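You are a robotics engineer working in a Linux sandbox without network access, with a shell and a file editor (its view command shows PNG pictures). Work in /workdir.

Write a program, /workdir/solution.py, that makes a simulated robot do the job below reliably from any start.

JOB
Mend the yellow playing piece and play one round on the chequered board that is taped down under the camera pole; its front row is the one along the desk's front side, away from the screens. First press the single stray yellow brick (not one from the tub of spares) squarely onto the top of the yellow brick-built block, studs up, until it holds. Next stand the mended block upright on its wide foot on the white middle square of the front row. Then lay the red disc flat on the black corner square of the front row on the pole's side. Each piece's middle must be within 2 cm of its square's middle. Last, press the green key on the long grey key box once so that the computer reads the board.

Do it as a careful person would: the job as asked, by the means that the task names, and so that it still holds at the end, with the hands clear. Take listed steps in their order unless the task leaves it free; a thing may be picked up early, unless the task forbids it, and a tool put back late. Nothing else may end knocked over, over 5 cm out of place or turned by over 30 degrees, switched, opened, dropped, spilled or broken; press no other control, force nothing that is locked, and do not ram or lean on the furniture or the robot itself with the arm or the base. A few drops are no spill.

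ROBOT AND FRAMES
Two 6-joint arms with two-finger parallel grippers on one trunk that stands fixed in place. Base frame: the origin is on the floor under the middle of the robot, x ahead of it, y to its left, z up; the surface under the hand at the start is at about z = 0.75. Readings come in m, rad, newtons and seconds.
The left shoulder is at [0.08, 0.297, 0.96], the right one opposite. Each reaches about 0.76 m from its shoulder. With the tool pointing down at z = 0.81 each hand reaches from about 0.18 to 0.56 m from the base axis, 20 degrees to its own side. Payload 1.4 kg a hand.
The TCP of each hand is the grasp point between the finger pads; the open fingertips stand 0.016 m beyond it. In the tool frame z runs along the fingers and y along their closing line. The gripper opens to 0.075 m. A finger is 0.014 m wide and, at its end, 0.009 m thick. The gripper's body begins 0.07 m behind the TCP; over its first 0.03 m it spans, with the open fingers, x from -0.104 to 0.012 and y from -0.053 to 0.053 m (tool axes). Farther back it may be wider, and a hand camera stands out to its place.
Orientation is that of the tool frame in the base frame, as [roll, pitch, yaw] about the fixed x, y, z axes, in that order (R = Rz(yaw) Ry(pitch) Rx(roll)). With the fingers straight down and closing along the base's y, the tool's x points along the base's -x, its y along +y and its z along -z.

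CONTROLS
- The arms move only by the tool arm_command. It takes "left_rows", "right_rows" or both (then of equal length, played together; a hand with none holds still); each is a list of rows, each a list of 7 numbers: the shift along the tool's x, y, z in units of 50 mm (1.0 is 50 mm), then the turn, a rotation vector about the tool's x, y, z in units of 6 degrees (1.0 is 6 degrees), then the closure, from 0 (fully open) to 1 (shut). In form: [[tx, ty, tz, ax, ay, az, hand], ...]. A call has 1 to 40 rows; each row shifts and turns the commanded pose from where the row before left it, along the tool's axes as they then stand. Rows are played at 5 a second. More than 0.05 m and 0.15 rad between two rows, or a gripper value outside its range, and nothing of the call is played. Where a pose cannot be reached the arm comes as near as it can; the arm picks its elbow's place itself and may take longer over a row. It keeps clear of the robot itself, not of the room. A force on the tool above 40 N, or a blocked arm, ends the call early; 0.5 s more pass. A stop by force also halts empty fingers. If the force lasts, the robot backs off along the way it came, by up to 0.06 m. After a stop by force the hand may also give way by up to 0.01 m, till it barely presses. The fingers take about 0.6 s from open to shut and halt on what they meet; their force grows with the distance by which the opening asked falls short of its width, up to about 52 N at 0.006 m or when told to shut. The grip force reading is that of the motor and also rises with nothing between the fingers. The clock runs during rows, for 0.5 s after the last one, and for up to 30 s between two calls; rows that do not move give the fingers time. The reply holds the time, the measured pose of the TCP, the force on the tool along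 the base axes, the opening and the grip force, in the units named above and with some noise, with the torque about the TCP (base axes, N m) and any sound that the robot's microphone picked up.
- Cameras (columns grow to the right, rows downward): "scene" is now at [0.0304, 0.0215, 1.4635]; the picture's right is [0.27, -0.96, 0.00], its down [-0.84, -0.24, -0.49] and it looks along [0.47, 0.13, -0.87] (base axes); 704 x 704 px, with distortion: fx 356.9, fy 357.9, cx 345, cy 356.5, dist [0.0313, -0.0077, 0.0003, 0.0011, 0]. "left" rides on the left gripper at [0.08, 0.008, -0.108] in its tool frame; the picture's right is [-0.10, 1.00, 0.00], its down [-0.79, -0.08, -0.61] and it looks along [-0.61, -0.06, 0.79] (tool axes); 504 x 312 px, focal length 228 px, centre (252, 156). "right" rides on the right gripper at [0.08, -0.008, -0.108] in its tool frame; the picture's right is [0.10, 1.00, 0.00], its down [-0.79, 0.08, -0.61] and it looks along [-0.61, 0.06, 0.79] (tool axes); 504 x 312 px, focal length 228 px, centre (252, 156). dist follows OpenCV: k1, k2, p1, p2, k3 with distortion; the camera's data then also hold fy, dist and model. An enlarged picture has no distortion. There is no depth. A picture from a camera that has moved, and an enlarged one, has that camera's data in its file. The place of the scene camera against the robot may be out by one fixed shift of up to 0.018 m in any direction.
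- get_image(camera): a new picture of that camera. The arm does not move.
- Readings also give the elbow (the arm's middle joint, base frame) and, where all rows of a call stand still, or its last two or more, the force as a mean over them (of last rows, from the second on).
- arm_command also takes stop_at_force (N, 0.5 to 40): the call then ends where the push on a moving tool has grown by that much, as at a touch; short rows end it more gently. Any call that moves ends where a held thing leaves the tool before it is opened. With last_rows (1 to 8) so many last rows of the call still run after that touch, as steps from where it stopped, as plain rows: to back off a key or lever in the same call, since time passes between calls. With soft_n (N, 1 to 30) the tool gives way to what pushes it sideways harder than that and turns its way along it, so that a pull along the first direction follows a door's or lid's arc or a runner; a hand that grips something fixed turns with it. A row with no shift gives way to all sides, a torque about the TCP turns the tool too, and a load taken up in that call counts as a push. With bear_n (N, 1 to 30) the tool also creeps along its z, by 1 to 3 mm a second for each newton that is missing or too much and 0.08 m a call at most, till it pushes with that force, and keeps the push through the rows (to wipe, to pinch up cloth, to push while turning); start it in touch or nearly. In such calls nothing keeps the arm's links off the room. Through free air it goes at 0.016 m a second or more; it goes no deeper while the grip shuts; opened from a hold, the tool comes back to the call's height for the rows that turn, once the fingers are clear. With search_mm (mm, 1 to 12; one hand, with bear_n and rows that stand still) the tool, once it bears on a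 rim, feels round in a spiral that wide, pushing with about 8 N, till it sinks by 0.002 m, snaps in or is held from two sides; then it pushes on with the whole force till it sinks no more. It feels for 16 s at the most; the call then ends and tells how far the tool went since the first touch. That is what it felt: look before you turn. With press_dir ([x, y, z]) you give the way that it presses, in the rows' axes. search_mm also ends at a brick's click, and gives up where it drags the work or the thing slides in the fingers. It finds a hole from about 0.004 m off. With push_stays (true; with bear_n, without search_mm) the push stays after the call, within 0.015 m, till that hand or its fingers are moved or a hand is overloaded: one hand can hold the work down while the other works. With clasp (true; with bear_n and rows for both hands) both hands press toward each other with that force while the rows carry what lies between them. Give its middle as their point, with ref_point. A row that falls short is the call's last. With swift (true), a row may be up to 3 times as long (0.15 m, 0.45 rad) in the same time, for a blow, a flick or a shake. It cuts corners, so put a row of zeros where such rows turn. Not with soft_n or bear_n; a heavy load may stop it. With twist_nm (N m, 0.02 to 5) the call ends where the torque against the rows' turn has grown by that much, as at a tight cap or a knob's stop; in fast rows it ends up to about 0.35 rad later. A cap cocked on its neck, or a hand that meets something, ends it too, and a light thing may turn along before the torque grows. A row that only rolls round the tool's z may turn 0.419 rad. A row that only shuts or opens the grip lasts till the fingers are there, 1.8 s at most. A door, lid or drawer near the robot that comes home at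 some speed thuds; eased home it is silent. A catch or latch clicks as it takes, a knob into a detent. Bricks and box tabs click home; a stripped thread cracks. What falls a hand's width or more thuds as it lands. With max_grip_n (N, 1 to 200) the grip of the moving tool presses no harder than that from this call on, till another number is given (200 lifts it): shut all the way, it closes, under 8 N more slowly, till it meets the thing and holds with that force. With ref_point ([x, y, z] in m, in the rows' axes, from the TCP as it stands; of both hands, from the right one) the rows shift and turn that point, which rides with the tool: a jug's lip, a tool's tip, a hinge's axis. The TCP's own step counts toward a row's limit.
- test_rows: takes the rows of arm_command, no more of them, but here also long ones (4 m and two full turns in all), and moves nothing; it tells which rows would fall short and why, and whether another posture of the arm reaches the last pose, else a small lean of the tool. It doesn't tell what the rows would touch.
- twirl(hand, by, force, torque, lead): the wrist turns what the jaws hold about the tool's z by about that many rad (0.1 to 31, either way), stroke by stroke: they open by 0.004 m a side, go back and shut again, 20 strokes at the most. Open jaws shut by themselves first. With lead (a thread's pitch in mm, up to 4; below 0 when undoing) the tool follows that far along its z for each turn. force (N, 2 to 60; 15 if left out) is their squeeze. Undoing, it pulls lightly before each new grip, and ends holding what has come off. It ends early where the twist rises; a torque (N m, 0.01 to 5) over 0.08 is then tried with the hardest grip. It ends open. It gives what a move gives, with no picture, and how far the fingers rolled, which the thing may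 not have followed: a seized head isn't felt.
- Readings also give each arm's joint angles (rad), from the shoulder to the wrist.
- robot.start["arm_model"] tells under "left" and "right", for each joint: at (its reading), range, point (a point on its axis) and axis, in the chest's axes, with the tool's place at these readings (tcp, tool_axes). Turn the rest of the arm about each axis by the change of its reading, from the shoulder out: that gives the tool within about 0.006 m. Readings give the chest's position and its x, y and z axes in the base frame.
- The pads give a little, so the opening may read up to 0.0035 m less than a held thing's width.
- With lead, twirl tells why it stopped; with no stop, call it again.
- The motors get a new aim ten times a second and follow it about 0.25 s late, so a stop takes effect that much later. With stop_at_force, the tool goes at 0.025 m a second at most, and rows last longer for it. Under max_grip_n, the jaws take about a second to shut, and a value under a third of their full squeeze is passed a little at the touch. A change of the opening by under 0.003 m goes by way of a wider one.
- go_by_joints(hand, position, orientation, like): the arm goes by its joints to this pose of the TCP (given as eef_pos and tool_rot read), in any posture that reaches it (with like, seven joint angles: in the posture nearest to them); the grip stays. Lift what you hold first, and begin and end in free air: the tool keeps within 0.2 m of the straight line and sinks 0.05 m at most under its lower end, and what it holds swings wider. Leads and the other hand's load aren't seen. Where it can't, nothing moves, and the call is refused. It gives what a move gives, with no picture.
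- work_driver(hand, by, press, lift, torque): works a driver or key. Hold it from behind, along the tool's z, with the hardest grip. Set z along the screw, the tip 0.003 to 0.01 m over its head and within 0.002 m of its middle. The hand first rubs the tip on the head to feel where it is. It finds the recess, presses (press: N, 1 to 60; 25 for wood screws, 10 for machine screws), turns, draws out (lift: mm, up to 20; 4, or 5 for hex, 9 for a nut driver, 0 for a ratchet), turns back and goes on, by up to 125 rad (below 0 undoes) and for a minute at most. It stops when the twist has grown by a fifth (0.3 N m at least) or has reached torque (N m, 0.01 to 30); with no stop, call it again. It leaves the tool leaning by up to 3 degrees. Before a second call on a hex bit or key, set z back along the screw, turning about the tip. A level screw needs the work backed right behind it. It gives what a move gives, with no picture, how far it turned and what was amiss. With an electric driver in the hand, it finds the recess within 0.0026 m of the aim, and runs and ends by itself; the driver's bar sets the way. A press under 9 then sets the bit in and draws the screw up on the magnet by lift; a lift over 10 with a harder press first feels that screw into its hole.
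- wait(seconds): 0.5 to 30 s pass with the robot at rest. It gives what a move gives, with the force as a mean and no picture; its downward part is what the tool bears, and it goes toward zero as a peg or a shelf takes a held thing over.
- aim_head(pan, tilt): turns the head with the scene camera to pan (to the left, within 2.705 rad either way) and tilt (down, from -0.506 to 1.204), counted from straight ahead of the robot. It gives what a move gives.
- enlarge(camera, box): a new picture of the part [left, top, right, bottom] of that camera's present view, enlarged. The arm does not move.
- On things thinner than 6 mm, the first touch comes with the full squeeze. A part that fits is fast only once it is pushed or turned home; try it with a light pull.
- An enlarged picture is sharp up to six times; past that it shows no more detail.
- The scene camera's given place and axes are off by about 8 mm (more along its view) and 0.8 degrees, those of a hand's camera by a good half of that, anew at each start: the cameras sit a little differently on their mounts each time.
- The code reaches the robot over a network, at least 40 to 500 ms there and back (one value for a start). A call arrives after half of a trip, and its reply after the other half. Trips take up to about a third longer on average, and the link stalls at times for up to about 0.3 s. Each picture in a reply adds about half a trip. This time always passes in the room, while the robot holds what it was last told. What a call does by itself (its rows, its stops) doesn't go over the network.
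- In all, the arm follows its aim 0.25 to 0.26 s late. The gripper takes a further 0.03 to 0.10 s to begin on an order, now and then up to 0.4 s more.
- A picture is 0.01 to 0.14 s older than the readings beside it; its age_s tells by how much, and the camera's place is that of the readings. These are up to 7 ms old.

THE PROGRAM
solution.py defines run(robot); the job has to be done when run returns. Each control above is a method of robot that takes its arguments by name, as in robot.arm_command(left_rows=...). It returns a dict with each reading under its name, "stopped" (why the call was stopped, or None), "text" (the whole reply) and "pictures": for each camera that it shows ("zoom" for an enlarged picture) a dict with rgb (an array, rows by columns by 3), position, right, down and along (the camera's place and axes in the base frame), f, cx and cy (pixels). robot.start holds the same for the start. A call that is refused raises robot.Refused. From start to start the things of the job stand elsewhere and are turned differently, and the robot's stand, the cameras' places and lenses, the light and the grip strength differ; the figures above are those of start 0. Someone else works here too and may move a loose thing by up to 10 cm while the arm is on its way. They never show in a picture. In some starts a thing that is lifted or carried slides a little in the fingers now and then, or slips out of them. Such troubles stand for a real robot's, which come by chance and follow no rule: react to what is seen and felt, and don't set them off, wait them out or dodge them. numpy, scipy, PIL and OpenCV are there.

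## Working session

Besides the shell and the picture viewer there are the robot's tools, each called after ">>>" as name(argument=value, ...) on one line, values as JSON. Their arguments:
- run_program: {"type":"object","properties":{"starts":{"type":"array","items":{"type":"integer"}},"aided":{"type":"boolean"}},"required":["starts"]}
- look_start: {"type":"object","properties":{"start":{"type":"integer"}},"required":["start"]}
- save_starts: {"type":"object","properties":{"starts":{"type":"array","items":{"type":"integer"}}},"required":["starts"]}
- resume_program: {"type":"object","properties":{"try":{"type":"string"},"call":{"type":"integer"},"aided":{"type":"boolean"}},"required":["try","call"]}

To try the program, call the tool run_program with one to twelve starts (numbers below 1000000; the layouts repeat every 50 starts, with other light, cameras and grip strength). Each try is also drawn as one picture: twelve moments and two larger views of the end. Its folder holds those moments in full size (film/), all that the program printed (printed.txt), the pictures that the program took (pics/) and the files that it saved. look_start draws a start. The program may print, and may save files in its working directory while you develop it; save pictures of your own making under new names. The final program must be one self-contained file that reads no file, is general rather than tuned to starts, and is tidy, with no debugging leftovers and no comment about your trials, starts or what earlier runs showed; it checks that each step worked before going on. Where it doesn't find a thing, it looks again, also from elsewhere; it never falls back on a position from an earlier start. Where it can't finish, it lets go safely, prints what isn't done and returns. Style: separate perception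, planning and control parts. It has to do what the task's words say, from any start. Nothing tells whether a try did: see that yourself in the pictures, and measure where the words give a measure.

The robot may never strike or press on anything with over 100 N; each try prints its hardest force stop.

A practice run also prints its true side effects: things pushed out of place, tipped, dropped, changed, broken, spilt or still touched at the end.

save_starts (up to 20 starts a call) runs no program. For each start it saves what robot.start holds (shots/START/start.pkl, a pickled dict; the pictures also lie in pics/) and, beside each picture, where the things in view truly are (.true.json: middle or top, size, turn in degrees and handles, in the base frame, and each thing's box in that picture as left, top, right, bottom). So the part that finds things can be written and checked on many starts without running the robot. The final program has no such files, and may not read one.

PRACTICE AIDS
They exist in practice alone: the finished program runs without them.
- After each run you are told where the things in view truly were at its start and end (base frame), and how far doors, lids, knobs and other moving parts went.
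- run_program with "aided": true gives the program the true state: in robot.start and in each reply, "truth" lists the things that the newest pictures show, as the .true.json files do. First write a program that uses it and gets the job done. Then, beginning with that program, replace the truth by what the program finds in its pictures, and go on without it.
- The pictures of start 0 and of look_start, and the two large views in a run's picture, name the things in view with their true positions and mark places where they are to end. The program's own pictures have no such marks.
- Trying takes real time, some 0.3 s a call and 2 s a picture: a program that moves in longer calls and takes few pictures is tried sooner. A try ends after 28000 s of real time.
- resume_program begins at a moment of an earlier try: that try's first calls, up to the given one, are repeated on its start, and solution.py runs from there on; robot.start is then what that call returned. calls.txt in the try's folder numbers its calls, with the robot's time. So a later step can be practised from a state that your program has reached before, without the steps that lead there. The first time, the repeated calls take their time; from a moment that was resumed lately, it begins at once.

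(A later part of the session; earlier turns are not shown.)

>>> run_program(starts=[19,34,27,51,63,57,52,16,17,18])

```text
start 19: the program ran to its end; ended at 385 s after 216 calls; force stops 0; side effects: none; picture: runs/027_start19/film.png
truly, at the start (base frame, m): middle brick middle [0.232, -0.044, 0.774], turned -89.0 degrees; block middle [0.224, -0.044, 0.755], turned -89.0 degrees; front centre square top [0.529, 0.063, 0.753], turned -90.0 degrees; disc middle [0.211, -0.139, 0.753], turned 61.0 degrees; front right square top [0.529, 0.005, 0.753], turned -90.0 degrees; read key middle [0.549, -0.244, 0.782], slid to -0.0 (shut 0.0, open 0.002); top brick middle [0.32, 0.13, 0.755], turned -90.0 degrees; hint key middle [0.549, -0.278, 0.781], slid to -0.0 (shut 0.0, open 0.002); new key middle [0.549, -0.312, 0.781], slid to -0.0 (shut 0.0, open 0.002); key box middle [0.545, -0.32, 0.765], turned -90.0 degrees; save key middle [0.549, -0.346, 0.781], slid to -0.0 (shut 0.0, open 0.002); camera shutter middle [0.573, 0.041, 1.225], slid to 0.022 (shut 0.0, open 0.022); camera lead middle [0.709, -0.226, 1.079]; white wire middle [0.55, 0.4, 0.754]; piece tray middle [0.575, -0.535, 0.761], turned -90.0 degrees
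truly, at the end (base frame, m): middle brick middle [0.533, 0.067, 0.777], turned -30.0 degrees; block middle [0.529, 0.06, 0.758], turned -30.0 degrees; front centre square top [0.529, 0.063, 0.753], turned -90.0 degrees; disc middle [0.534, 0.006, 0.756], turned -159.0 degrees; front right square top [0.529, 0.005, 0.753], turned -90.0 degrees; read key middle [0.549, -0.244, 0.782], slid to -0.0 (shut 0.0, open 0.002); level dial middle [0.547, -0.39, 0.788], turned to 0.0 degrees (shut 0.0, open 70.0); save key middle [0.549, -0.346, 0.781], slid to -0.0 (shut 0.0, open 0.002); new key middle [0.549, -0.312, 0.781], slid to -0.0 (shut 0.0, open 0.002); key box middle [0.545, -0.32, 0.765], turned -90.0 degrees; hint key middle [0.549, -0.278, 0.781], slid to -0.0 (shut 0.0, open 0.002); white wire middle [0.55, 0.4, 0.754]; red wire middle [0.589, 0.418, 0.754]; piece tray middle [0.575, -0.535, 0.761], turned -90.0 degrees; computer mouse middle [0.52, 0.635, 0.769], turned -82.0 degrees
truly, parts that move: read key slides from 0 (shut) to 2 (open) mm: -0 at the start, -0 to 1.5 on the way, -0 at the end; hint key slides from 0 (shut) to 2 (open) mm: -0 at the start, -0 to -0 on the way, -0 at the end; new key slides from 0 (shut) to 2 (open) mm: -0 at the start, -0 to -0 on the way, -0 at the end; save key slides from 0 (shut) to 2 (open) mm: -0 at the start, -0 to -0 on the way, -0 at the end; camera shutter slides from 0 (shut) to 22 (open) mm: 22 at the start, 22 to 22 on the way, 22 at the end; level dial turns from 0 (shut) to 70 (open) degrees: 0 at the start, 0 to 0 on the way, 0 at the end; wide monitor power key slides from 0 (shut) to 2 (open) mm: -0 at the start, -0 to -0 on the way, -0 at the end; computer power key slides from 0 (shut) to 2 (open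) mm: -0 at the start, -0 to -0 on the way, -0 at the end
t83 press<press snap 
t368 sink<tap click 
All steps are done.

start 34: the program ran to its end; ended at 526 s after 318 calls; force stops 0; side effects: none; picture: runs/027_start34/film.png
truly, at the start (base frame, m): middle brick middle [0.181, 0.087, 0.774], turned 115.0 degrees; block middle [0.188, 0.09, 0.755], turned 115.0 degrees; front centre square top [0.529, 0.163, 0.753], turned -90.0 degrees; disc middle [0.334, -0.024, 0.753], turned 127.0 degrees; front right square top [0.529, 0.105, 0.753], turned -90.0 degrees; read key middle [0.549, -0.144, 0.782], slid to -0.0 (shut 0.0, open 0.002); top brick middle [0.32, 0.23, 0.755], turned -90.0 degrees; hint key middle [0.549, -0.178, 0.781], slid to -0.0 (shut 0.0, open 0.002); new key middle [0.549, -0.212, 0.781], slid to -0.0 (shut 0.0, open 0.002); key box middle [0.545, -0.22, 0.765], turned -90.0 degrees; save key middle [0.549, -0.246, 0.781], slid to -0.0 (shut 0.0, open 0.002); white wire middle [0.55, 0.501, 0.754]; level dial middle [0.547, -0.29, 0.788], turned to 0.0 degrees (shut 0.0, open 70.0); camera shutter middle [0.573, 0.141, 1.225], slid to 0.022 (shut 0.0, open 0.022); red wire middle [0.589, 0.518, 0.754]
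truly, at the end (base frame, m): middle brick middle [0.53, 0.169, 0.777], turned 166.0 degrees; block middle [0.531, 0.176, 0.758], turned 166.0 degrees; front centre square top [0.529, 0.163, 0.753], turned -90.0 degrees; disc middle [0.529, 0.101, 0.756], turned 116.0 degrees; front right square top [0.529, 0.105, 0.753], turned -90.0 degrees; read key middle [0.549, -0.144, 0.782], slid to -0.0 (shut 0.0, open 0.002); level dial middle [0.547, -0.29, 0.788], turned to 0.0 degrees (shut 0.0, open 70.0); save key middle [0.549, -0.246, 0.781], slid to -0.0 (shut 0.0, open 0.002); new key middle [0.549, -0.212, 0.781], slid to -0.0 (shut 0.0, open 0.002); key box middle [0.545, -0.22, 0.765], turned -90.0 degrees; white wire middle [0.55, 0.501, 0.754]; piece tray middle [0.575, -0.435, 0.761], turned -90.0 degrees; top brick middle [0.53, 0.169, 0.787], turned -14.0 degrees; lower brick middle [0.53, 0.169, 0.768], turned 166.0 degrees; hint key middle [0.549, -0.178, 0.781], slid to -0.0 (shut 0.0, open 0.002); foot brick middle [0.528, 0.161, 0.758], turned 166.0 degrees
truly, parts that move: read key slides from 0 (shut) to 2 (open) mm: -0 at the start, -0 to 1.5 on the way, -0 at the end; hint key slides from 0 (shut) to 2 (open) mm: -0 at the start, -0 to -0 on the way, -0 at the end; new key slides from 0 (shut) to 2 (open) mm: -0 at the start, -0 to -0 on the way, -0 at the end; save key slides from 0 (shut) to 2 (open) mm: -0 at the start, -0 to -0 on the way, -0 at the end; level dial turns from 0 (shut) to 70 (open) degrees: 0 at the start, 0 to 0 on the way, 0 at the end; camera shutter slides from 0 (shut) to 22 (open) mm: 22 at the start, 22 to 22 on the way, 22 at the end; wide monitor power key slides from 0 (shut) to 2 (open) mm: -0 at the start, -0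 to -0 on the way, -0 at the end; upright monitor power key slides from 0 (shut) to 2 (open) mm: -0 at the start, -0 to -0 on the way, -0 at the end
Setback: the brick does not sit on the studs
t330 press<press snap 
t510 sink<tap click 
All steps are done.

start 27: the program ran to its end; ended at 406 s after 229 calls; force stops 0; side effects: none; picture: runs/027_start27/film.png
truly, at the start (base frame, m): middle brick middle [0.233, 0.209, 0.774], turned -74.0 degrees; block middle [0.225, 0.207, 0.755], turned -74.0 degrees; front centre square top [0.479, 0.163, 0.753], turned -90.0 degrees; disc middle [0.269, -0.017, 0.753], turned -105.0 degrees; front right square top [0.479, 0.105, 0.753], turned -90.0 degrees; read key middle [0.499, -0.144, 0.782], slid to -0.0 (shut 0.0, open 0.002); top brick middle [0.27, 0.23, 0.755], turned -90.0 degrees; lower brick middle [0.233, 0.209, 0.764], turned -74.0 degrees; foot brick middle [0.241, 0.211, 0.755], turned -74.0 degrees; hint key middle [0.499, -0.178, 0.781], slid to -0.0 (shut 0.0, open 0.002); new key middle [0.499, -0.212, 0.781], slid to -0.0 (shut 0.0, open 0.002); camera shutter middle [0.523, 0.141, 1.225], slid to 0.022 (shut 0.0, open 0.022); key box middle [0.495, -0.22, 0.765], turned -90.0 degrees; save key middle [0.499, -0.246, 0.781], slid to -0.0 (shut 0.0, open 0.002); white wire middle [0.5, 0.5, 0.754]; level dial middle [0.497, -0.29, 0.788], turned to 0.0 degrees (shut 0.0, open 70.0)
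truly, at the end (base frame, m): middle brick middle [0.478, 0.175, 0.778], turned -100.0 degrees; block middle [0.468, 0.176, 0.759], turned -100.0 degrees; front centre square top [0.479, 0.163, 0.753], turned -90.0 degrees; disc middle [0.481, 0.105, 0.756], turned 65.0 degrees; front right square top [0.479, 0.105, 0.753], turned -90.0 degrees; read key middle [0.499, -0.144, 0.782], slid to -0.0 (shut 0.0, open 0.002); level dial middle [0.497, -0.29, 0.788], turned to 0.0 degrees (shut 0.0, open 70.0); save key middle [0.499, -0.246, 0.781], slid to -0.0 (shut 0.0, open 0.002); piece tray middle [0.525, -0.435, 0.761], turned -90.0 degrees; white wire middle [0.5, 0.5, 0.754]; new key middle [0.499, -0.212, 0.781], slid to -0.0 (shut 0.0, open 0.002); top brick middle [0.478, 0.175, 0.788], turned -100.0 degrees; key box middle [0.495, -0.22, 0.765], turned -90.0 degrees; lower brick middle [0.477, 0.175, 0.769], turned -100.0 degrees; hint key middle [0.499, -0.178, 0.781], slid to -0.0 (shut 0.0, open 0.002); foot brick middle [0.484, 0.173, 0.759], turned -100.0 degrees
truly, parts that move: read key slides from 0 (shut) to 2 (open) mm: -0 at the start, -0 to 1.5 on the way, -0 at the end; hint key slides from 0 (shut) to 2 (open) mm: -0 at the start, -0 to -0 on the way, -0 at the end; new key slides from 0 (shut) to 2 (open) mm: -0 at the start, -0 to -0 on the way, -0 at the end; camera shutter slides from 0 (shut) to 22 (open) mm: 22 at the start, 22 to 22 on the way, 22 at the end; save key slides from 0 (shut) to 2 (open) mm: -0 at the start, -0 to -0 on the way, -0 at the end; level dial turns from 0 (shut) to 70 (open) degrees: 0 at the start, 0 to 0 on the way, 0 at the end
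t97 press<press snap 
t338 set_opening<let_go pop 
t388 sink<tap click 
Not done: stand the block on its square

start 51: the program ran to its end; ended at 710 s after 359 calls; force stops 0; side effects: none; picture: runs/027_start51/film.png
truly, at the start (base frame, m): middle brick middle [0.368, 0.158, 0.774], turned -154.0 degrees; block middle [0.364, 0.165, 0.755], turned -154.0 degrees; front centre square top [0.479, 0.163, 0.753], turned -90.0 degrees; disc middle [0.221, -0.052, 0.753], turned -60.0 degrees; front right square top [0.479, 0.105, 0.753], turned -90.0 degrees; read key middle [0.499, -0.144, 0.782], slid to -0.0 (shut 0.0, open 0.002); lower brick middle [0.368, 0.158, 0.764], turned -154.0 degrees; top brick middle [0.27, 0.23, 0.755], turned -90.0 degrees; foot brick middle [0.372, 0.151, 0.755], turned -154.0 degrees; new key middle [0.499, -0.212, 0.781], slid to -0.0 (shut 0.0, open 0.002); key box middle [0.495, -0.22, 0.765], turned -90.0 degrees; save key middle [0.499, -0.246, 0.781], slid to -0.0 (shut 0.0, open 0.002); white wire middle [0.5, 0.501, 0.754]; level dial middle [0.497, -0.29, 0.788], turned to 0.0 degrees (shut 0.0, open 70.0); red wire middle [0.539, 0.518, 0.754]; camera shutter middle [0.523, 0.141, 1.225], slid to 0.022 (shut 0.0, open 0.022)
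truly, at the end (base frame, m): middle brick middle [0.476, 0.172, 0.778], turned -102.0 degrees; block middle [0.467, 0.174, 0.759], turned -101.0 degrees; front centre square top [0.479, 0.163, 0.753], turned -90.0 degrees; disc middle [0.481, 0.105, 0.756], turned 172.0 degrees; front right square top [0.479, 0.105, 0.753], turned -90.0 degrees; read key middle [0.499, -0.144, 0.782], slid to -0.0 (shut 0.0, open 0.002); level dial middle [0.497, -0.29, 0.788], turned to 0.0 degrees (shut 0.0, open 70.0); save key middle [0.499, -0.246, 0.781], slid to -0.0 (shut 0.0, open 0.002); piece tray middle [0.525, -0.435, 0.761], turned -90.0 degrees; new key middle [0.499, -0.212, 0.781], slid to -0.0 (shut 0.0, open 0.002); white wire middle [0.5, 0.501, 0.754]; key box middle [0.495, -0.22, 0.765], turned -90.0 degrees; top brick middle [0.477, 0.172, 0.788], turned 78.0 degrees; lower brick middle [0.475, 0.172, 0.769], turned -102.0 degrees; hint key middle [0.499, -0.178, 0.781], slid to -0.0 (shut 0.0, open 0.002); foot brick middle [0.483, 0.171, 0.759], turned -102.0 degrees
truly, parts that move: read key slides from 0 (shut) to 2 (open) mm: -0 at the start, -0 to 1.5 on the way, -0 at the end; new key slides from 0 (shut) to 2 (open) mm: -0 at the start, -0 to -0 on the way, -0 at the end; save key slides from 0 (shut) to 2 (open) mm: -0 at the start, -0 to -0 on the way, -0 at the end; level dial turns from 0 (shut) to 70 (open) degrees: 0 at the start, 0 to 0 on the way, 0 at the end; camera shutter slides from 0 (shut) to 22 (open) mm: 22 at the start, 22 to 22 on the way, 22 at the end; hint key slides from 0 (shut) to 2 (open) mm: -0 at the start, -0 to -0 on the way, -0 at the end
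t120 press<press snap 
t355 set_opening<let_go pop 
t455 sink<tap click 
Setback: not all of the pieces were found
Setback: not all of the pieces were found
All steps are done.

start 63: the program ran to its end; ended at 329 s after 203 calls; force stops 0; side effects: none; picture: runs/027_start63/film.png
truly, at the start (base frame, m): middle brick middle [0.227, 0.104, 0.774], turned -56.0 degrees; block middle [0.22, 0.099, 0.755], turned -56.0 degrees; front centre square top [0.529, 0.063, 0.753], turned -90.0 degrees; disc middle [0.219, -0.104, 0.753], turned 74.0 degrees; front right square top [0.529, 0.005, 0.753], turned -90.0 degrees; read key middle [0.549, -0.244, 0.782], slid to -0.0 (shut 0.0, open 0.002); top brick middle [0.32, 0.13, 0.755], turned -90.0 degrees; lower brick middle [0.227, 0.104, 0.764], turned -56.0 degrees; foot brick middle [0.234, 0.108, 0.755], turned -56.0 degrees; camera shutter middle [0.573, 0.041, 1.225], slid to 0.022 (shut 0.0, open 0.022); hint key middle [0.549, -0.278, 0.781], slid to -0.0 (shut 0.0, open 0.002); white wire middle [0.55, 0.4, 0.754]; new key middle [0.549, -0.312, 0.781], slid to -0.0 (shut 0.0, open 0.002); key box middle [0.545, -0.32, 0.765], turned -90.0 degrees
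truly, at the end (base frame, m): middle brick middle [0.529, 0.066, 0.777], turned -135.0 degrees; block middle [0.523, 0.071, 0.758], turned -135.0 degrees; front centre square top [0.529, 0.063, 0.753], turned -90.0 degrees; disc middle [0.532, -0.007, 0.756], turned 166.0 degrees; front right square top [0.529, 0.005, 0.753], turned -90.0 degrees; read key middle [0.549, -0.244, 0.782], slid to -0.0 (shut 0.0, open 0.002); level dial middle [0.547, -0.39, 0.788], turned to 0.0 degrees (shut 0.0, open 70.0); save key middle [0.549, -0.346, 0.781], slid to -0.0 (shut 0.0, open 0.002); new key middle [0.549, -0.312, 0.781], slid to -0.0 (shut 0.0, open 0.002); key box middle [0.545, -0.32, 0.765], turned -90.0 degrees; hint key middle [0.549, -0.278, 0.781], slid to -0.0 (shut 0.0, open 0.002); white wire middle [0.55, 0.4, 0.754]; red wire middle [0.589, 0.418, 0.754]; piece tray middle [0.575, -0.535, 0.761], turned -90.0 degrees
truly, parts that move: read key slides from 0 (shut) to 2 (open) mm: -0 at the start, -0 to 1.5 on the way, -0 at the end; camera shutter slides from 0 (shut) to 22 (open) mm: 22 at the start, 22 to 22 on the way, 22 at the end; hint key slides from 0 (shut) to 2 (open) mm: -0 at the start, -0 to -0 on the way, -0 at the end; new key slides from 0 (shut) to 2 (open) mm: -0 at the start, -0 to -0 on the way, -0 at the end; level dial turns from 0 (shut) to 70 (open) degrees: 0 at the start, 0 to 0 on the way, 0 at the end; save key slides from 0 (shut) to 2 (open) mm: -0 at the start, -0 to -0 on the way, -0 at the end; wide monitor power key slides from 0 (shut) to 2 (open) mm: -0 at the start, -0 to -0 on the way, -0 at the end; upright monitor power key slides from 0 (shut) to 2 (open) mm: -0 at the start, -0 to -0 on the way, -0 at the end
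t104 press<press snap 
t313 sink<tap click 
All steps are done.

start 57: the program ran to its end; ended at 386 s after 209 calls; force stops 0; side effects: none; picture: runs/027_start57/film.png
truly, at the start (base frame, m): middle brick middle [0.274, 0.119, 0.774], turned 59.0 degrees; block middle [0.281, 0.115, 0.755], turned 59.0 degrees; front centre square top [0.479, 0.113, 0.753], turned -90.0 degrees; disc middle [0.211, -0.046, 0.753], turned 75.0 degrees; front right square top [0.479, 0.055, 0.753], turned -90.0 degrees; read key middle [0.499, -0.194, 0.782], slid to -0.0 (shut 0.0, open 0.002); hint key middle [0.499, -0.228, 0.781], slid to -0.0 (shut 0.0, open 0.002); top brick middle [0.27, 0.18, 0.755], turned -90.0 degrees; new key middle [0.499, -0.262, 0.781], slid to -0.0 (shut 0.0, open 0.002); lower brick middle [0.274, 0.119, 0.764], turned 59.0 degrees; key box middle [0.495, -0.27, 0.765], turned -90.0 degrees; save key middle [0.499, -0.296, 0.781], slid to -0.0 (shut 0.0, open 0.002); foot brick middle [0.267, 0.123, 0.755], turned 59.0 degrees; level dial middle [0.497, -0.34, 0.788], turned to 0.0 degrees (shut 0.0, open 70.0); white wire middle [0.5, 0.45, 0.754]; camera lead middle [0.659, -0.176, 1.079]
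truly, at the end (base frame, m): middle brick middle [0.48, 0.119, 0.777], turned -120.0 degrees; block middle [0.473, 0.123, 0.758], turned -120.0 degrees; front centre square top [0.479, 0.113, 0.753], turned -90.0 degrees; disc middle [0.478, 0.054, 0.756], turned -53.0 degrees; front right square top [0.479, 0.055, 0.753], turned -90.0 degrees; read key middle [0.499, -0.194, 0.782], slid to -0.0 (shut 0.0, open 0.002); level dial middle [0.497, -0.34, 0.788], turned to 0.0 degrees (shut 0.0, open 70.0); save key middle [0.499, -0.296, 0.781], slid to -0.0 (shut 0.0, open 0.002); new key middle [0.499, -0.262, 0.781], slid to -0.0 (shut 0.0, open 0.002); key box middle [0.495, -0.27, 0.765], turned -90.0 degrees; white wire middle [0.5, 0.45, 0.754]; hint key middle [0.499, -0.228, 0.781], slid to -0.0 (shut 0.0, open 0.002); piece tray middle [0.525, -0.485, 0.761], turned -90.0 degrees; red wire middle [0.539, 0.468, 0.754]; top brick middle [0.48, 0.119, 0.787], turned -120.0 degrees; lower brick middle [0.48, 0.119, 0.768], turned -120.0 degrees
truly, parts that move: read key slides from 0 (shut) to 2 (open) mm: -0 at the start, -0 to 1.5 on the way, -0 at the end; hint key slides from 0 (shut) to 2 (open) mm: -0 at the start, -0 to -0 on the way, -0 at the end; new key slides from 0 (shut) to 2 (open) mm: -0 at the start, -0 to -0 on the way, -0 at the end; save key slides from 0 (shut) to 2 (open) mm: -0 at the start, -0 to -0 on the way, -0 at the end; level dial turns from 0 (shut) to 70 (open) degrees: 0 at the start, 0 to 0 on the way, 0 at the end; camera shutter slides from 0 (shut) to 22 (open) mm: 22 at the start, 22 to 22 on the way, 22 at the end
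t81 press<press snap 
t370 sink<tap click 
All steps are done.

start 52: the program ran to its end; ended at 454 s after 222 calls; force stops 0; side effects: none; picture: runs/027_start52/film.png
truly, at the start (base frame, m): middle brick middle [0.187, 0.055, 0.774], turned 100.0 degrees; block middle [0.195, 0.056, 0.755], turned 100.0 degrees; front centre square top [0.529, 0.113, 0.753], turned -90.0 degrees; disc middle [0.338, -0.135, 0.753], turned 99.0 degrees; front right square top [0.529, 0.055, 0.753], turned -90.0 degrees; read key middle [0.549, -0.194, 0.782], slid to -0.0 (shut 0.0, open 0.002); top brick middle [0.32, 0.18, 0.755], turned -90.0 degrees; lower brick middle [0.187, 0.055, 0.764], turned 100.0 degrees; foot brick middle [0.179, 0.054, 0.755], turned 100.0 degrees; camera shutter middle [0.573, 0.091, 1.225], slid to 0.022 (shut 0.0, open 0.022); white wire middle [0.55, 0.45, 0.754]; hint key middle [0.549, -0.228, 0.781], slid to -0.0 (shut 0.0, open 0.002); new key middle [0.549, -0.262, 0.781], slid to -0.0 (shut 0.0, open 0.002); red wire middle [0.589, 0.468, 0.754]; key box middle [0.545, -0.27, 0.765], turned -90.0 degrees; save key middle [0.549, -0.296, 0.781], slid to -0.0 (shut 0.0, open 0.002)
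truly, at the end (base frame, m): middle brick middle [0.528, 0.117, 0.777], turned 150.0 degrees; block middle [0.532, 0.124, 0.758], turned 150.0 degrees; front centre square top [0.529, 0.113, 0.753], turned -90.0 degrees; disc middle [0.53, 0.052, 0.756], turned 103.0 degrees; front right square top [0.529, 0.055, 0.753], turned -90.0 degrees; read key middle [0.549, -0.194, 0.782], slid to -0.0 (shut 0.0, open 0.002); level dial middle [0.547, -0.34, 0.788], turned to 0.0 degrees (shut 0.0, open 70.0); save key middle [0.549, -0.296, 0.781], slid to -0.0 (shut 0.0, open 0.002); new key middle [0.549, -0.262, 0.781], slid to -0.0 (shut 0.0, open 0.002); key box middle [0.545, -0.27, 0.765], turned -90.0 degrees; white wire middle [0.55, 0.45, 0.754]; hint key middle [0.549, -0.228, 0.781], slid to -0.0 (shut 0.0, open 0.002); piece tray middle [0.575, -0.485, 0.761], turned -90.0 degrees; red wire middle [0.589, 0.468, 0.754]; top brick middle [0.528, 0.117, 0.787], turned -30.0 degrees; lower brick middle [0.528, 0.117, 0.768], turned 150.0 degrees
truly, parts that move: read key slides from 0 (shut) to 2 (open) mm: -0 at the start, -0 to 1.5 on the way, -0 at the end; camera shutter slides from 0 (shut) to 22 (open) mm: 22 at the start, 22 to 22 on the way, 22 at the end; hint key slides from 0 (shut) to 2 (open) mm: -0 at the start, -0 to -0 on the way, -0 at the end; new key slides from 0 (shut) to 2 (open) mm: -0 at the start, -0 to -0 on the way, -0 at the end; save key slides from 0 (shut) to 2 (open) mm: -0 at the start, -0 to -0 on the way, -0 at the end; level dial turns from 0 (shut) to 70 (open) degrees: 0 at the start, 0 to 0 on the way, 0 at the end; wide monitor power key slides from 0 (shut) to 2 (open) mm: -0 at the start, -0 to -0 on the way, -0 at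 the end
t215 press<press snap 
t437 sink<tap click 
All steps are done.

start 16: the program ran to its end; ended at 308 s after 172 calls; force stops 0; side effects: none; picture: runs/027_start16/film.png
truly, at the start (base frame, m): middle brick middle [0.26, 0.023, 0.774], turned 58.0 degrees; block middle [0.267, 0.019, 0.755], turned 58.0 degrees; front centre square top [0.529, 0.163, 0.753], turned -90.0 degrees; disc middle [0.373, -0.1, 0.753], turned -178.0 degrees; front right square top [0.529, 0.105, 0.753], turned -90.0 degrees; read key middle [0.549, -0.144, 0.782], slid to -0.0 (shut 0.0, open 0.002); top brick middle [0.32, 0.23, 0.755], turned -90.0 degrees; lower brick middle [0.26, 0.023, 0.764], turned 58.0 degrees; foot brick middle [0.253, 0.027, 0.755], turned 58.0 degrees; camera shutter middle [0.573, 0.141, 1.225], slid to 0.022 (shut 0.0, open 0.022); hint key middle [0.549, -0.178, 0.781], slid to -0.0 (shut 0.0, open 0.002); new key middle [0.549, -0.212, 0.781], slid to -0.0 (shut 0.0, open 0.002); key box middle [0.545, -0.22, 0.765], turned -90.0 degrees; save key middle [0.549, -0.246, 0.781], slid to -0.0 (shut 0.0, open 0.002); level dial middle [0.547, -0.29, 0.788], turned to 0.0 degrees (shut 0.0, open 70.0)
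truly, at the end (base frame, m): middle brick middle [0.527, 0.17, 0.777], turned 165.0 degrees; block middle [0.529, 0.178, 0.758], turned 165.0 degrees; front centre square top [0.529, 0.163, 0.753], turned -90.0 degrees; disc middle [0.53, 0.104, 0.756], turned 165.0 degrees; front right square top [0.529, 0.105, 0.753], turned -90.0 degrees; read key middle [0.549, -0.144, 0.782], slid to -0.0 (shut 0.0, open 0.002); level dial middle [0.547, -0.29, 0.788], turned to 0.0 degrees (shut 0.0, open 70.0); save key middle [0.549, -0.246, 0.781], slid to -0.0 (shut 0.0, open 0.002); white wire middle [0.55, 0.5, 0.754]; new key middle [0.549, -0.212, 0.781], slid to -0.0 (shut 0.0, open 0.002); key box middle [0.545, -0.22, 0.765], turned -90.0 degrees; piece tray middle [0.575, -0.435, 0.761], turned -90.0 degrees; top brick middle [0.527, 0.17, 0.787], turned -15.0 degrees; hint key middle [0.549, -0.178, 0.781], slid to -0.0 (shut 0.0, open 0.002); lower brick middle [0.527, 0.17, 0.768], turned 165.0 degrees; foot brick middle [0.524, 0.162, 0.758], turned 165.0 degrees
truly, parts that move: read key slides from 0 (shut) to 2 (open) mm: -0 at the start, -0 to 1.5 on the way, -0 at the end; camera shutter slides from 0 (shut) to 22 (open) mm: 22 at the start, 22 to 22 on the way, 22 at the end; hint key slides from 0 (shut) to 2 (open) mm: -0 at the start, -0 to -0 on the way, -0 at the end; new key slides from 0 (shut) to 2 (open) mm: -0 at the start, -0 to -0 on the way, -0 at the end; save key slides from 0 (shut) to 2 (open) mm: -0 at the start, -0 to -0 on the way, -0 at the end; level dial turns from 0 (shut) to 70 (open) degrees: 0 at the start, 0 to 0 on the way, 0 at the end; upright monitor power key slides from 0 (shut) to 2 (open) mm: -0 at the start, -0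 to -0 on the way, -0 at the end
t85 press<press snap 
t292 sink<tap click 
All steps are done.

start 17: the program ran to its end; ended at 323 s after 172 calls; force stops 0; side effects: none; picture: runs/027_start17/film.png
truly, at the start (base frame, m): middle brick middle [0.236, 0.126, 0.774], turned 166.0 degrees; block middle [0.238, 0.134, 0.755], turned 166.0 degrees; front centre square top [0.529, 0.113, 0.753], turned -90.0 degrees; disc middle [0.354, -0.123, 0.753], turned 170.0 degrees; front right square top [0.529, 0.055, 0.753], turned -90.0 degrees; read key middle [0.549, -0.194, 0.782], slid to -0.0 (shut 0.0, open 0.002); top brick middle [0.32, 0.18, 0.755], turned -90.0 degrees; lower brick middle [0.236, 0.126, 0.764], turned 166.0 degrees; foot brick middle [0.234, 0.118, 0.755], turned 166.0 degrees; hint key middle [0.549, -0.228, 0.781], slid to -0.0 (shut 0.0, open 0.002); new key middle [0.549, -0.262, 0.781], slid to -0.0 (shut 0.0, open 0.002); key box middle [0.545, -0.27, 0.765], turned -90.0 degrees; save key middle [0.549, -0.296, 0.781], slid to -0.0 (shut 0.0, open 0.002); camera shutter middle [0.573, 0.091, 1.225], slid to 0.022 (shut 0.0, open 0.022); level dial middle [0.547, -0.34, 0.788], turned to 0.0 degrees (shut 0.0, open 70.0); white wire middle [0.55, 0.451, 0.754]
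truly, at the end (base frame, m): middle brick middle [0.531, 0.117, 0.777], turned -105.0 degrees; block middle [0.523, 0.12, 0.758], turned -105.0 degrees; front centre square top [0.529, 0.113, 0.753], turned -90.0 degrees; disc middle [0.529, 0.053, 0.756], turned 169.0 degrees; front right square top [0.529, 0.055, 0.753], turned -90.0 degrees; read key middle [0.549, -0.194, 0.782], slid to -0.0 (shut 0.0, open 0.002); level dial middle [0.547, -0.34, 0.788], turned to 0.0 degrees (shut 0.0, open 70.0); save key middle [0.549, -0.296, 0.781], slid to -0.0 (shut 0.0, open 0.002); new key middle [0.549, -0.262, 0.781], slid to -0.0 (shut 0.0, open 0.002); key box middle [0.545, -0.27, 0.765], turned -90.0 degrees; white wire middle [0.55, 0.451, 0.754]; hint key middle [0.549, -0.228, 0.781], slid to -0.0 (shut 0.0, open 0.002); piece tray middle [0.575, -0.485, 0.761], turned -90.0 degrees; red wire middle [0.589, 0.468, 0.754]; top brick middle [0.53, 0.117, 0.787], turned 75.0 degrees; lower brick middle [0.531, 0.117, 0.768], turned -105.0 degrees
truly, parts that move: read key slides from 0 (shut) to 2 (open) mm: -0 at the start, -0 to 1.5 on the way, -0 at the end; hint key slides from 0 (shut) to 2 (open) mm: -0 at the start, -0 to -0 on the way, -0 at the end; new key slides from 0 (shut) to 2 (open) mm: -0 at the start, -0 to -0 on the way, -0 at the end; save key slides from 0 (shut) to 2 (open) mm: -0 at the start, -0 to -0 on the way, -0 at the end; camera shutter slides from 0 (shut) to 22 (open) mm: 22 at the start, 22 to 22 on the way, 22 at the end; level dial turns from 0 (shut) to 70 (open) degrees: 0 at the start, 0 to 0 on the way, 0 at the end; upright monitor power key slides from 0 (shut) to 2 (open) mm: -0 at the start, -0 to -0 on the way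, -0 at the end
t88 press<press snap 
t306 sink<tap click 
All steps are done.

start 18: the program ran to its end; ended at 308 s after 212 calls; force stops 0; side effects: none; picture: runs/027_start18/film.png
truly, at the start (base frame, m): middle brick middle [0.292, -0.041, 0.774], turned 87.0 degrees; block middle [0.3, -0.042, 0.755], turned 87.0 degrees; front centre square top [0.579, 0.113, 0.753], turned -90.0 degrees; disc middle [0.453, -0.168, 0.753], turned 123.0 degrees; front right square top [0.579, 0.055, 0.753], turned -90.0 degrees; read key middle [0.599, -0.194, 0.782], slid to -0.0 (shut 0.0, open 0.002); top brick middle [0.37, 0.18, 0.755], turned -90.0 degrees; lower brick middle [0.292, -0.041, 0.764], turned 87.0 degrees; foot brick middle [0.284, -0.041, 0.755], turned 87.0 degrees; hint key middle [0.599, -0.228, 0.781], slid to -0.0 (shut 0.0, open 0.002); new key middle [0.599, -0.262, 0.781], slid to -0.0 (shut 0.0, open 0.002); key box middle [0.595, -0.27, 0.765], turned -90.0 degrees; save key middle [0.599, -0.296, 0.781], slid to -0.0 (shut 0.0, open 0.002); level dial middle [0.597, -0.34, 0.788], turned to 0.0 degrees (shut 0.0, open 70.0); camera shutter middle [0.623, 0.091, 1.225], slid to 0.022 (shut 0.0, open 0.022); camera lead middle [0.759, -0.176, 1.079]
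truly, at the end (base frame, m): middle brick middle [0.579, 0.118, 0.777], turned 165.0 degrees; block middle [0.581, 0.126, 0.758], turned 165.0 degrees; front centre square top [0.579, 0.113, 0.753], turned -90.0 degrees; disc middle [0.583, 0.053, 0.756], turned 162.0 degrees; front right square top [0.579, 0.055, 0.753], turned -90.0 degrees; read key middle [0.599, -0.194, 0.782], slid to -0.0 (shut 0.0, open 0.002); level dial middle [0.597, -0.34, 0.788], turned to 0.0 degrees (shut 0.0, open 70.0); save key middle [0.599, -0.296, 0.781], slid to -0.0 (shut 0.0, open 0.002); new key middle [0.599, -0.262, 0.781], slid to -0.0 (shut 0.0, open 0.002); key box middle [0.595, -0.27, 0.765], turned -90.0 degrees; white wire middle [0.6, 0.45, 0.754]; hint key middle [0.599, -0.228, 0.781], slid to -0.0 (shut 0.0, open 0.002); piece tray middle [0.625, -0.485, 0.761], turned -90.0 degrees; red wire middle [0.639, 0.468, 0.754]
truly, parts that move: read key slides from 0 (shut) to 2 (open) mm: -0 at the start, -0 to 1.5 on the way, -0 at the end; hint key slides from 0 (shut) to 2 (open) mm: -0 at the start, -0 to -0 on the way, -0 at the end; new key slides from 0 (shut) to 2 (open) mm: -0 at the start, -0 to -0 on the way, -0 at the end; save key slides from 0 (shut) to 2 (open) mm: -0 at the start, -0 to -0 on the way, -0 at the end; level dial turns from 0 (shut) to 70 (open) degrees: 0 at the start, 0 to 0 on the way, 0 at the end; camera shutter slides from 0 (shut) to 22 (open) mm: 22 at the start, 22 to 22 on the way, 22 at the end; dimmer key slides from 0 (shut) to 2 (open) mm: -0 at the start, -0 to -0 on the way, -0 at the end; wide monitor power key slides from 0 (shut) to 2 (open) mm: -0 at the start, -0 to -0 on the way, -0 at the end
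t125 press<press snap 
t293 sink<tap click 
All steps are done.
```

```bash
cd /workdir; wc -l src/*.py; cat dev/tr.sh; dev/tr.sh 27:27 zzz 200 | tail -120
```

```text
  100 src/a_geom.py
  161 src/b_shapes.py
  342 src/c_fit.py
  201 src/d_find.py
   85 src/e_chain.py
  251 src/f_plan.py
  235 src/g_arm.py
  354 src/h_job.py
 1729 total
#!/bin/bash
# tr.sh run[:start] [grep -v pattern]
r=${1%%:*}; s=${1#*:}; [ "$s" = "$1" ] && s='*'
for d in /workdir/runs/$(printf %03d $r)_start$s; do echo "== $d"; grep -Ev "${2:-^  m}" $d/trace.txt | sed 's/  */ /g; s/\[ /[/g' | cut -c1-${3:-170}; done
 m112 l sink<touch_down t183 [310.6 97. 784.8] F2.1 op31.5 
 m113 l sink<touch_down t184 [310.3 96.9 782.6] F1.9 op31.5 
 m114 l sink<touch_down t185 [310.1 96.9 780.1] F2.0 op31.5 
 m115 l sink<touch_down t187 [310.2 96.8 779.9] F2.5 op31.5 
 m116 l sink<touch_down t188 [310.3 96.6 779.6] F4.5 op31.5 
 m117 l sink<touch_down t190 [310.1 96.7 779.9] F2.3 op31.5 
 m118 l set_opening<let_go t191 [309.2 97. 779. ] F2.1 op40.5 
 m119 l rise<release t193 [305.7 99.9 839.1] F-2.9 op40.5 
 m120 l travel<park t199 [261.5 378.1 969.3] F-1.1 op40.5 
 p43 find_pieces BRICK NONE ['0.59', '0.50', '0.61', '0.69']
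 p43 find_pieces e119 o0.77 up1.0 BLOCK 0.60 [295.7 85.9 756.9 0. 0. 136.4]
 p43 find_pieces e214 o0.91 up1.0 MENDED 0.65 [297.9 86.4 742.1 -0. -0. 136.4]
 p44 find_pieces DISC NONE []
 p45 find_pieces DISC NONE []
 p46 find_pieces e77 o0.94 up1.0 DISC 0.90 [253. -30.9 760.4 -0. -0. 0. ]
find_pieces mended block [295. 85.4 750. 0. 0. 136.4]; disc [256.1 -31.4 750. -0. 0. 0. ]
plan_transfer mended block left m1.19 w16 hold [-0. 0. 180.] goal [466.1 151.1 753. -0. 0. 75.2]
 m128 l travel<sight t214 [293. 89.3 827.7] F0.7 op34.5 
 p48 sight_piece e313 o0.93 up1.0 MENDED 0.73 [309.7 96.3 750.8 -0. -1.4 136.1]
 m131 l sight<pick_up t217 [304.6 97.6 827.3] F-0.1 op29.3 
 m132 l run_in<straddle t218 [310.4 94.6 820.9] F1.2 op29.3 
 m133 l run_in<straddle t221 [311.4 95. 815.2] F1.2 op29.3 
 m134 l run_in<straddle t223 [308.9 96.5 812.7] F1.8 op29.3 
 p49 track_piece e255 o0.93 up1.0 MENDED 0.73 [309.5 95.4 750.1 -0. -1.3 136.1]
 m136 l sink<straddle t226 [308.4 96.2 786.5] F2.3 op29.3 
 p50 track_piece e258 o0.93 up1.0 MENDED 0.73 [308.8 95.1 749.8 0.1 -1.3 136.1]
 m138 l sink<straddle t229 [308.5 96.1 785. ] F1.9 op29.3 
 m139 l set_opening<pick_up t232 [307.4 97.1 782.2] F0.9 op15.1 
 m140 l rise<pick_up t234 [306.3 99. 818.9] F-2.2 op15.1 
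 p51 gauge_hold edges MENDED 0.71 [308.1 98.5 786.1 1.3 -0.4 136.3]
gauge_hold [1.7 0.2 -32.8 0. 0.6 180. ]
 m142 l travel<carry_over t242 [465.7 152.2 823.5] F-0.1 op15.1 
 p52 gauge_hold edges MENDED 0.71 [465.6 150.1 790.9 -0.7 -0.1 75. ]
gauge_hold [1.7 0.2 -32.6 -0. -0. 180. ]
 p53 place board BOARD 0.94 [540.6 160.4 755.1 -0.7 -0.3 -0. ]
 m145 l place<work_on t246 [481.7 163.5 816.6] F0.5 op15.1 
 p54 place board BOARD 0.93 [540.6 159.7 754.5 -0.5 -0.4 -0.1]
 m147 l place<work_on t249 [482.3 164.7 815.9] F0.2 op15.1 
 p55 gauge_hold edges MENDED 0.70 [482.6 162.2 782.7 -0.8 -1.1 75.1]
gauge_hold [2. 0.3 -33.2 0. 0.1 -180. ]
 m149 l run_in<set_down t252 [483.1 163.9 800.4] F2.0 op15.1 
 m150 l run_in<set_down t255 [480.7 164.6 790.1] F0.9 op15.1 
 m151 l run_in<set_down t258 [481.3 166.7 793.1] F1.1 op15.1 
 m152 l sink<touch_down t260 [481.2 165.7 787.7] F1.5 op15.1 
 m153 l sink<touch_down t261 [482. 167. 785.7] F1.3 op15.1 
 m154 l sink<touch_down t262 [481.7 165.8 785.5] F1.6 op15.1 
 m155 l sink<touch_down t264 [482. 165.8 785.3] F2.3 op15.1 
 m156 l sink<touch_down t265 [481.8 165.8 785.2] F1.7 op15.1 
 m157 l set_opening<let_go t268 [482.3 167.5 785.6] F-0.1 op24.5 
 m158 l rise<release t270 [479.2 168.1 843. ] F-2.3 op24.5 
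 m159 l travel<park t277 [262.1 379.1 969.4] F1.1 op24.5 
 p57 find_pieces BRICK NONE ['0.64', '0.65', '0.52', '0.54']
 p57 find_pieces BLOCK NONE ['0.44', '0.44', '0.57', '0.39']
 p57 find_pieces e141 o0.82 up1.0 MENDED 0.61 [469.3 157.2 745.9 -0. -0. 75.4]
 p58 find_pieces DISC NONE []
 p59 find_pieces e76 o0.94 up1.0 DISC 0.90 [253.2 -31. 759.8 0. -0. 0. ]
find_pieces mended block [464.9 155.6 753. 0. 0. 75.4]; disc [256.2 -31.4 750. -0. 0. 0. ]
plan_transfer disc left m1.17 w49 hold [0. 0. 90.] goal [466.4 87.1 753. -0. 0. 165.2]
 m166 l travel<sight t294 [256.8 -30.8 829.3] F0.6 op62.4 
 p61 sight_piece e80 o0.96 up1.0 DISC 0.90 [267.5 -23.9 756.3 -1.1 -0.7 -4.6]
 m169 l sight<pick_up t296 [266.3 -24.8 828.1] F-1.3 op62.4 
 m170 l run_in<straddle t298 [268.8 -28.7 801.5] F2.2 op62.4 
 m171 l run_in<straddle t300 [268.8 -19.8 783.5] F1.6 op62.4 
 m172 l run_in<straddle t303 [267.2 -23.4 786. ] F1.5 op62.4 
 p62 track_piece e82 o0.96 up1.0 DISC 0.90 [266.8 -24.2 755.2 -1.2 -1.2 -4.3]
 m174 l sink<straddle t305 [266.4 -22.4 770.6] F2.4 op62.4 
 p63 track_piece e82 o0.95 up1.0 DISC 0.89 [266.3 -24.2 754.7 -1.2 -1. -2.1]
 m176 l sink<straddle t307 [266.4 -22.4 770.6] F2.4 op62.4 
 m177 l set_opening<pick_up t309 [267.7 -22.2 770.5] F1.4 op48.4 
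 m178 l rise<pick_up t311 [266.2 -20.2 804.2] F-2.9 op48.4 
 p64 gauge_hold edges DISC 0.82 [266.5 -21.1 788.6 0. -0.6 -7.2]
gauge_hold [0.9 0.4 -15.6 0. -0. 90. ]
 m180 l travel<carry_over t321 [449.8 82.8 808.1] F0.6 op48.4 
 m181 l travel<carry_over t323 [468.7 83.7 808.4] F0.5 op48.4 
 p65 gauge_hold edges DISC 0.85 [468.9 85.1 792. 0.4 -0.2 -172.3]
gauge_hold [1.4 0.3 -16.4 0. -0.2 90.6]
 p66 place board BOARD 0.86 [538.2 160.6 755. 0.7 0.6 0.6]
 m184 l place<work_on t326 [481.4 94.4 803.5] F0.3 op48.4 
 p67 place board BOARD 0.87 [538.7 161. 754.6 0.7 0.5 0.6]
 m186 l place<work_on t329 [481.5 94.5 803.4] F0.7 op48.4 
 p68 gauge_hold edges DISC 0.83 [481.4 95.7 787.5 0.4 -0.3 173.6]
gauge_hold [1.1 0.4 -15.9 -0. 0. 90. ]
 m188 l run_in<set_down t331 [481.9 98.1 780.9] F2.2 op48.4 
 m189 l run_in<set_down t333 [481.9 99.1 777. ] F3.0 op48.4 
 m190 l sink<touch_down t335 [482. 98.9 776.5] F5.2 op48.4 
 m191 l sink<touch_down t337 [481.8 99. 776.9] F2.8 op48.4 
 m192 l set_opening<let_go t338 [481.6 98.8 777.3] F2.4 op57.6 pop 
 m193 l rise<release t341 [479. 100.1 834.8] F-2.5 op57.6 
 m194 l travel<park t348 [261.9 377.9 971.3] F1.3 op57.6 
 p70 find_pieces BRICK NONE ['0.65', '0.65', '0.53', '0.63']
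 p70 find_pieces BLOCK NONE ['0.44', '0.41', '0.43', '0.41']
 p70 find_pieces e129 o0.79 up1.0 MENDED 0.60 [456.9 157.3 765.6 0. 0. 79.9]
 p71 find_pieces DISC NONE []
 p72 find_pieces DISC NONE []
 p73 find_pieces e75 o0.91 up1.0 DISC 0.86 [460.2 88.3 766.4 -0. -0. -0.1]
find_pieces mended block [464.6 160.2 753. -0. -0. 79.9]; disc [468.3 90. 753. -0. -0. -0.1]
 p75 find_green_key edges KEYS 0.47 [670.2 -357.5 798.8 5.3 -6.4 88.5]
 p76 find_green_key edges KEYS 0.85 [487.3 -158.1 779.2 -0.5 -0.2 -90.2]
 m207 r travel<press_key t370 [486. -157.5 862.8] F-1.1 op0.0 
 p78 sight_keys edges KEYS 0.84 [496.8 -142.5 779. 1.3 1.1 -91. ]
 m210 r run_in<press_key t374 [501.4 -145.2 835.7] F-0.4 op0.0 
 m211 r run_in<press_key t376 [500.4 -142.4 830.4] F0.5 op0.0 
 p80 sight_keys edges KEYS 0.83 [497.3 -142.2 779.3 1.4 1. -91. ]
 m214 r run_in<press_key t380 [501.5 -142. 812.9] F1.7 op0.0 
 m215 r run_in<press_key t383 [500.2 -142.3 811.1] F1.5 op0.0 
 p82 sight_keys edges KEYS 0.82 [497.4 -142.6 779.2 1.3 4.1 -91. ]
 m218 r sink<tap t386 [500.6 -142.2 801.6] F1.9 op0.0 
 m219 r sink<tap t388 [500.5 -142.1 800.6] F2.2 op0.0 click 
 m220 r press<press t390 [500.3 -142.5 799.4] F6.1 op0.0 
 m221 r rise<press_key t393 [498.2 -145.6 875.8] F-2.2 op0.0 
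 m222 r travel<park t399 [261.6 -379.7 968. ] F1.1 op0.0 
 p84 find_pieces BRICK NONE ['0.65', '0.65', '0.53', '0.62']
 p84 find_pieces BLOCK NONE ['0.43', '0.43', '0.42', '0.41']
 p84 find_pieces e70 o0.77 up-1.0 MENDED 0.59 [449.2 158.7 804. 0. 0.2 80.9]
 p85 find_pieces DISC NONE []
 p86 find_pieces DISC NONE []
 p87 find_pieces e74 o0.89 up1.0 DISC 0.86 [460.4 88.4 766.2 -0. -0. -0.1]
find_pieces disc [468.3 90. 753. -0. 0. -0.1]; mended block [455.7 161.2 793.2 0. 0.2 80.9]
PRINT Not done: stand the block on its square
cpu 58
```

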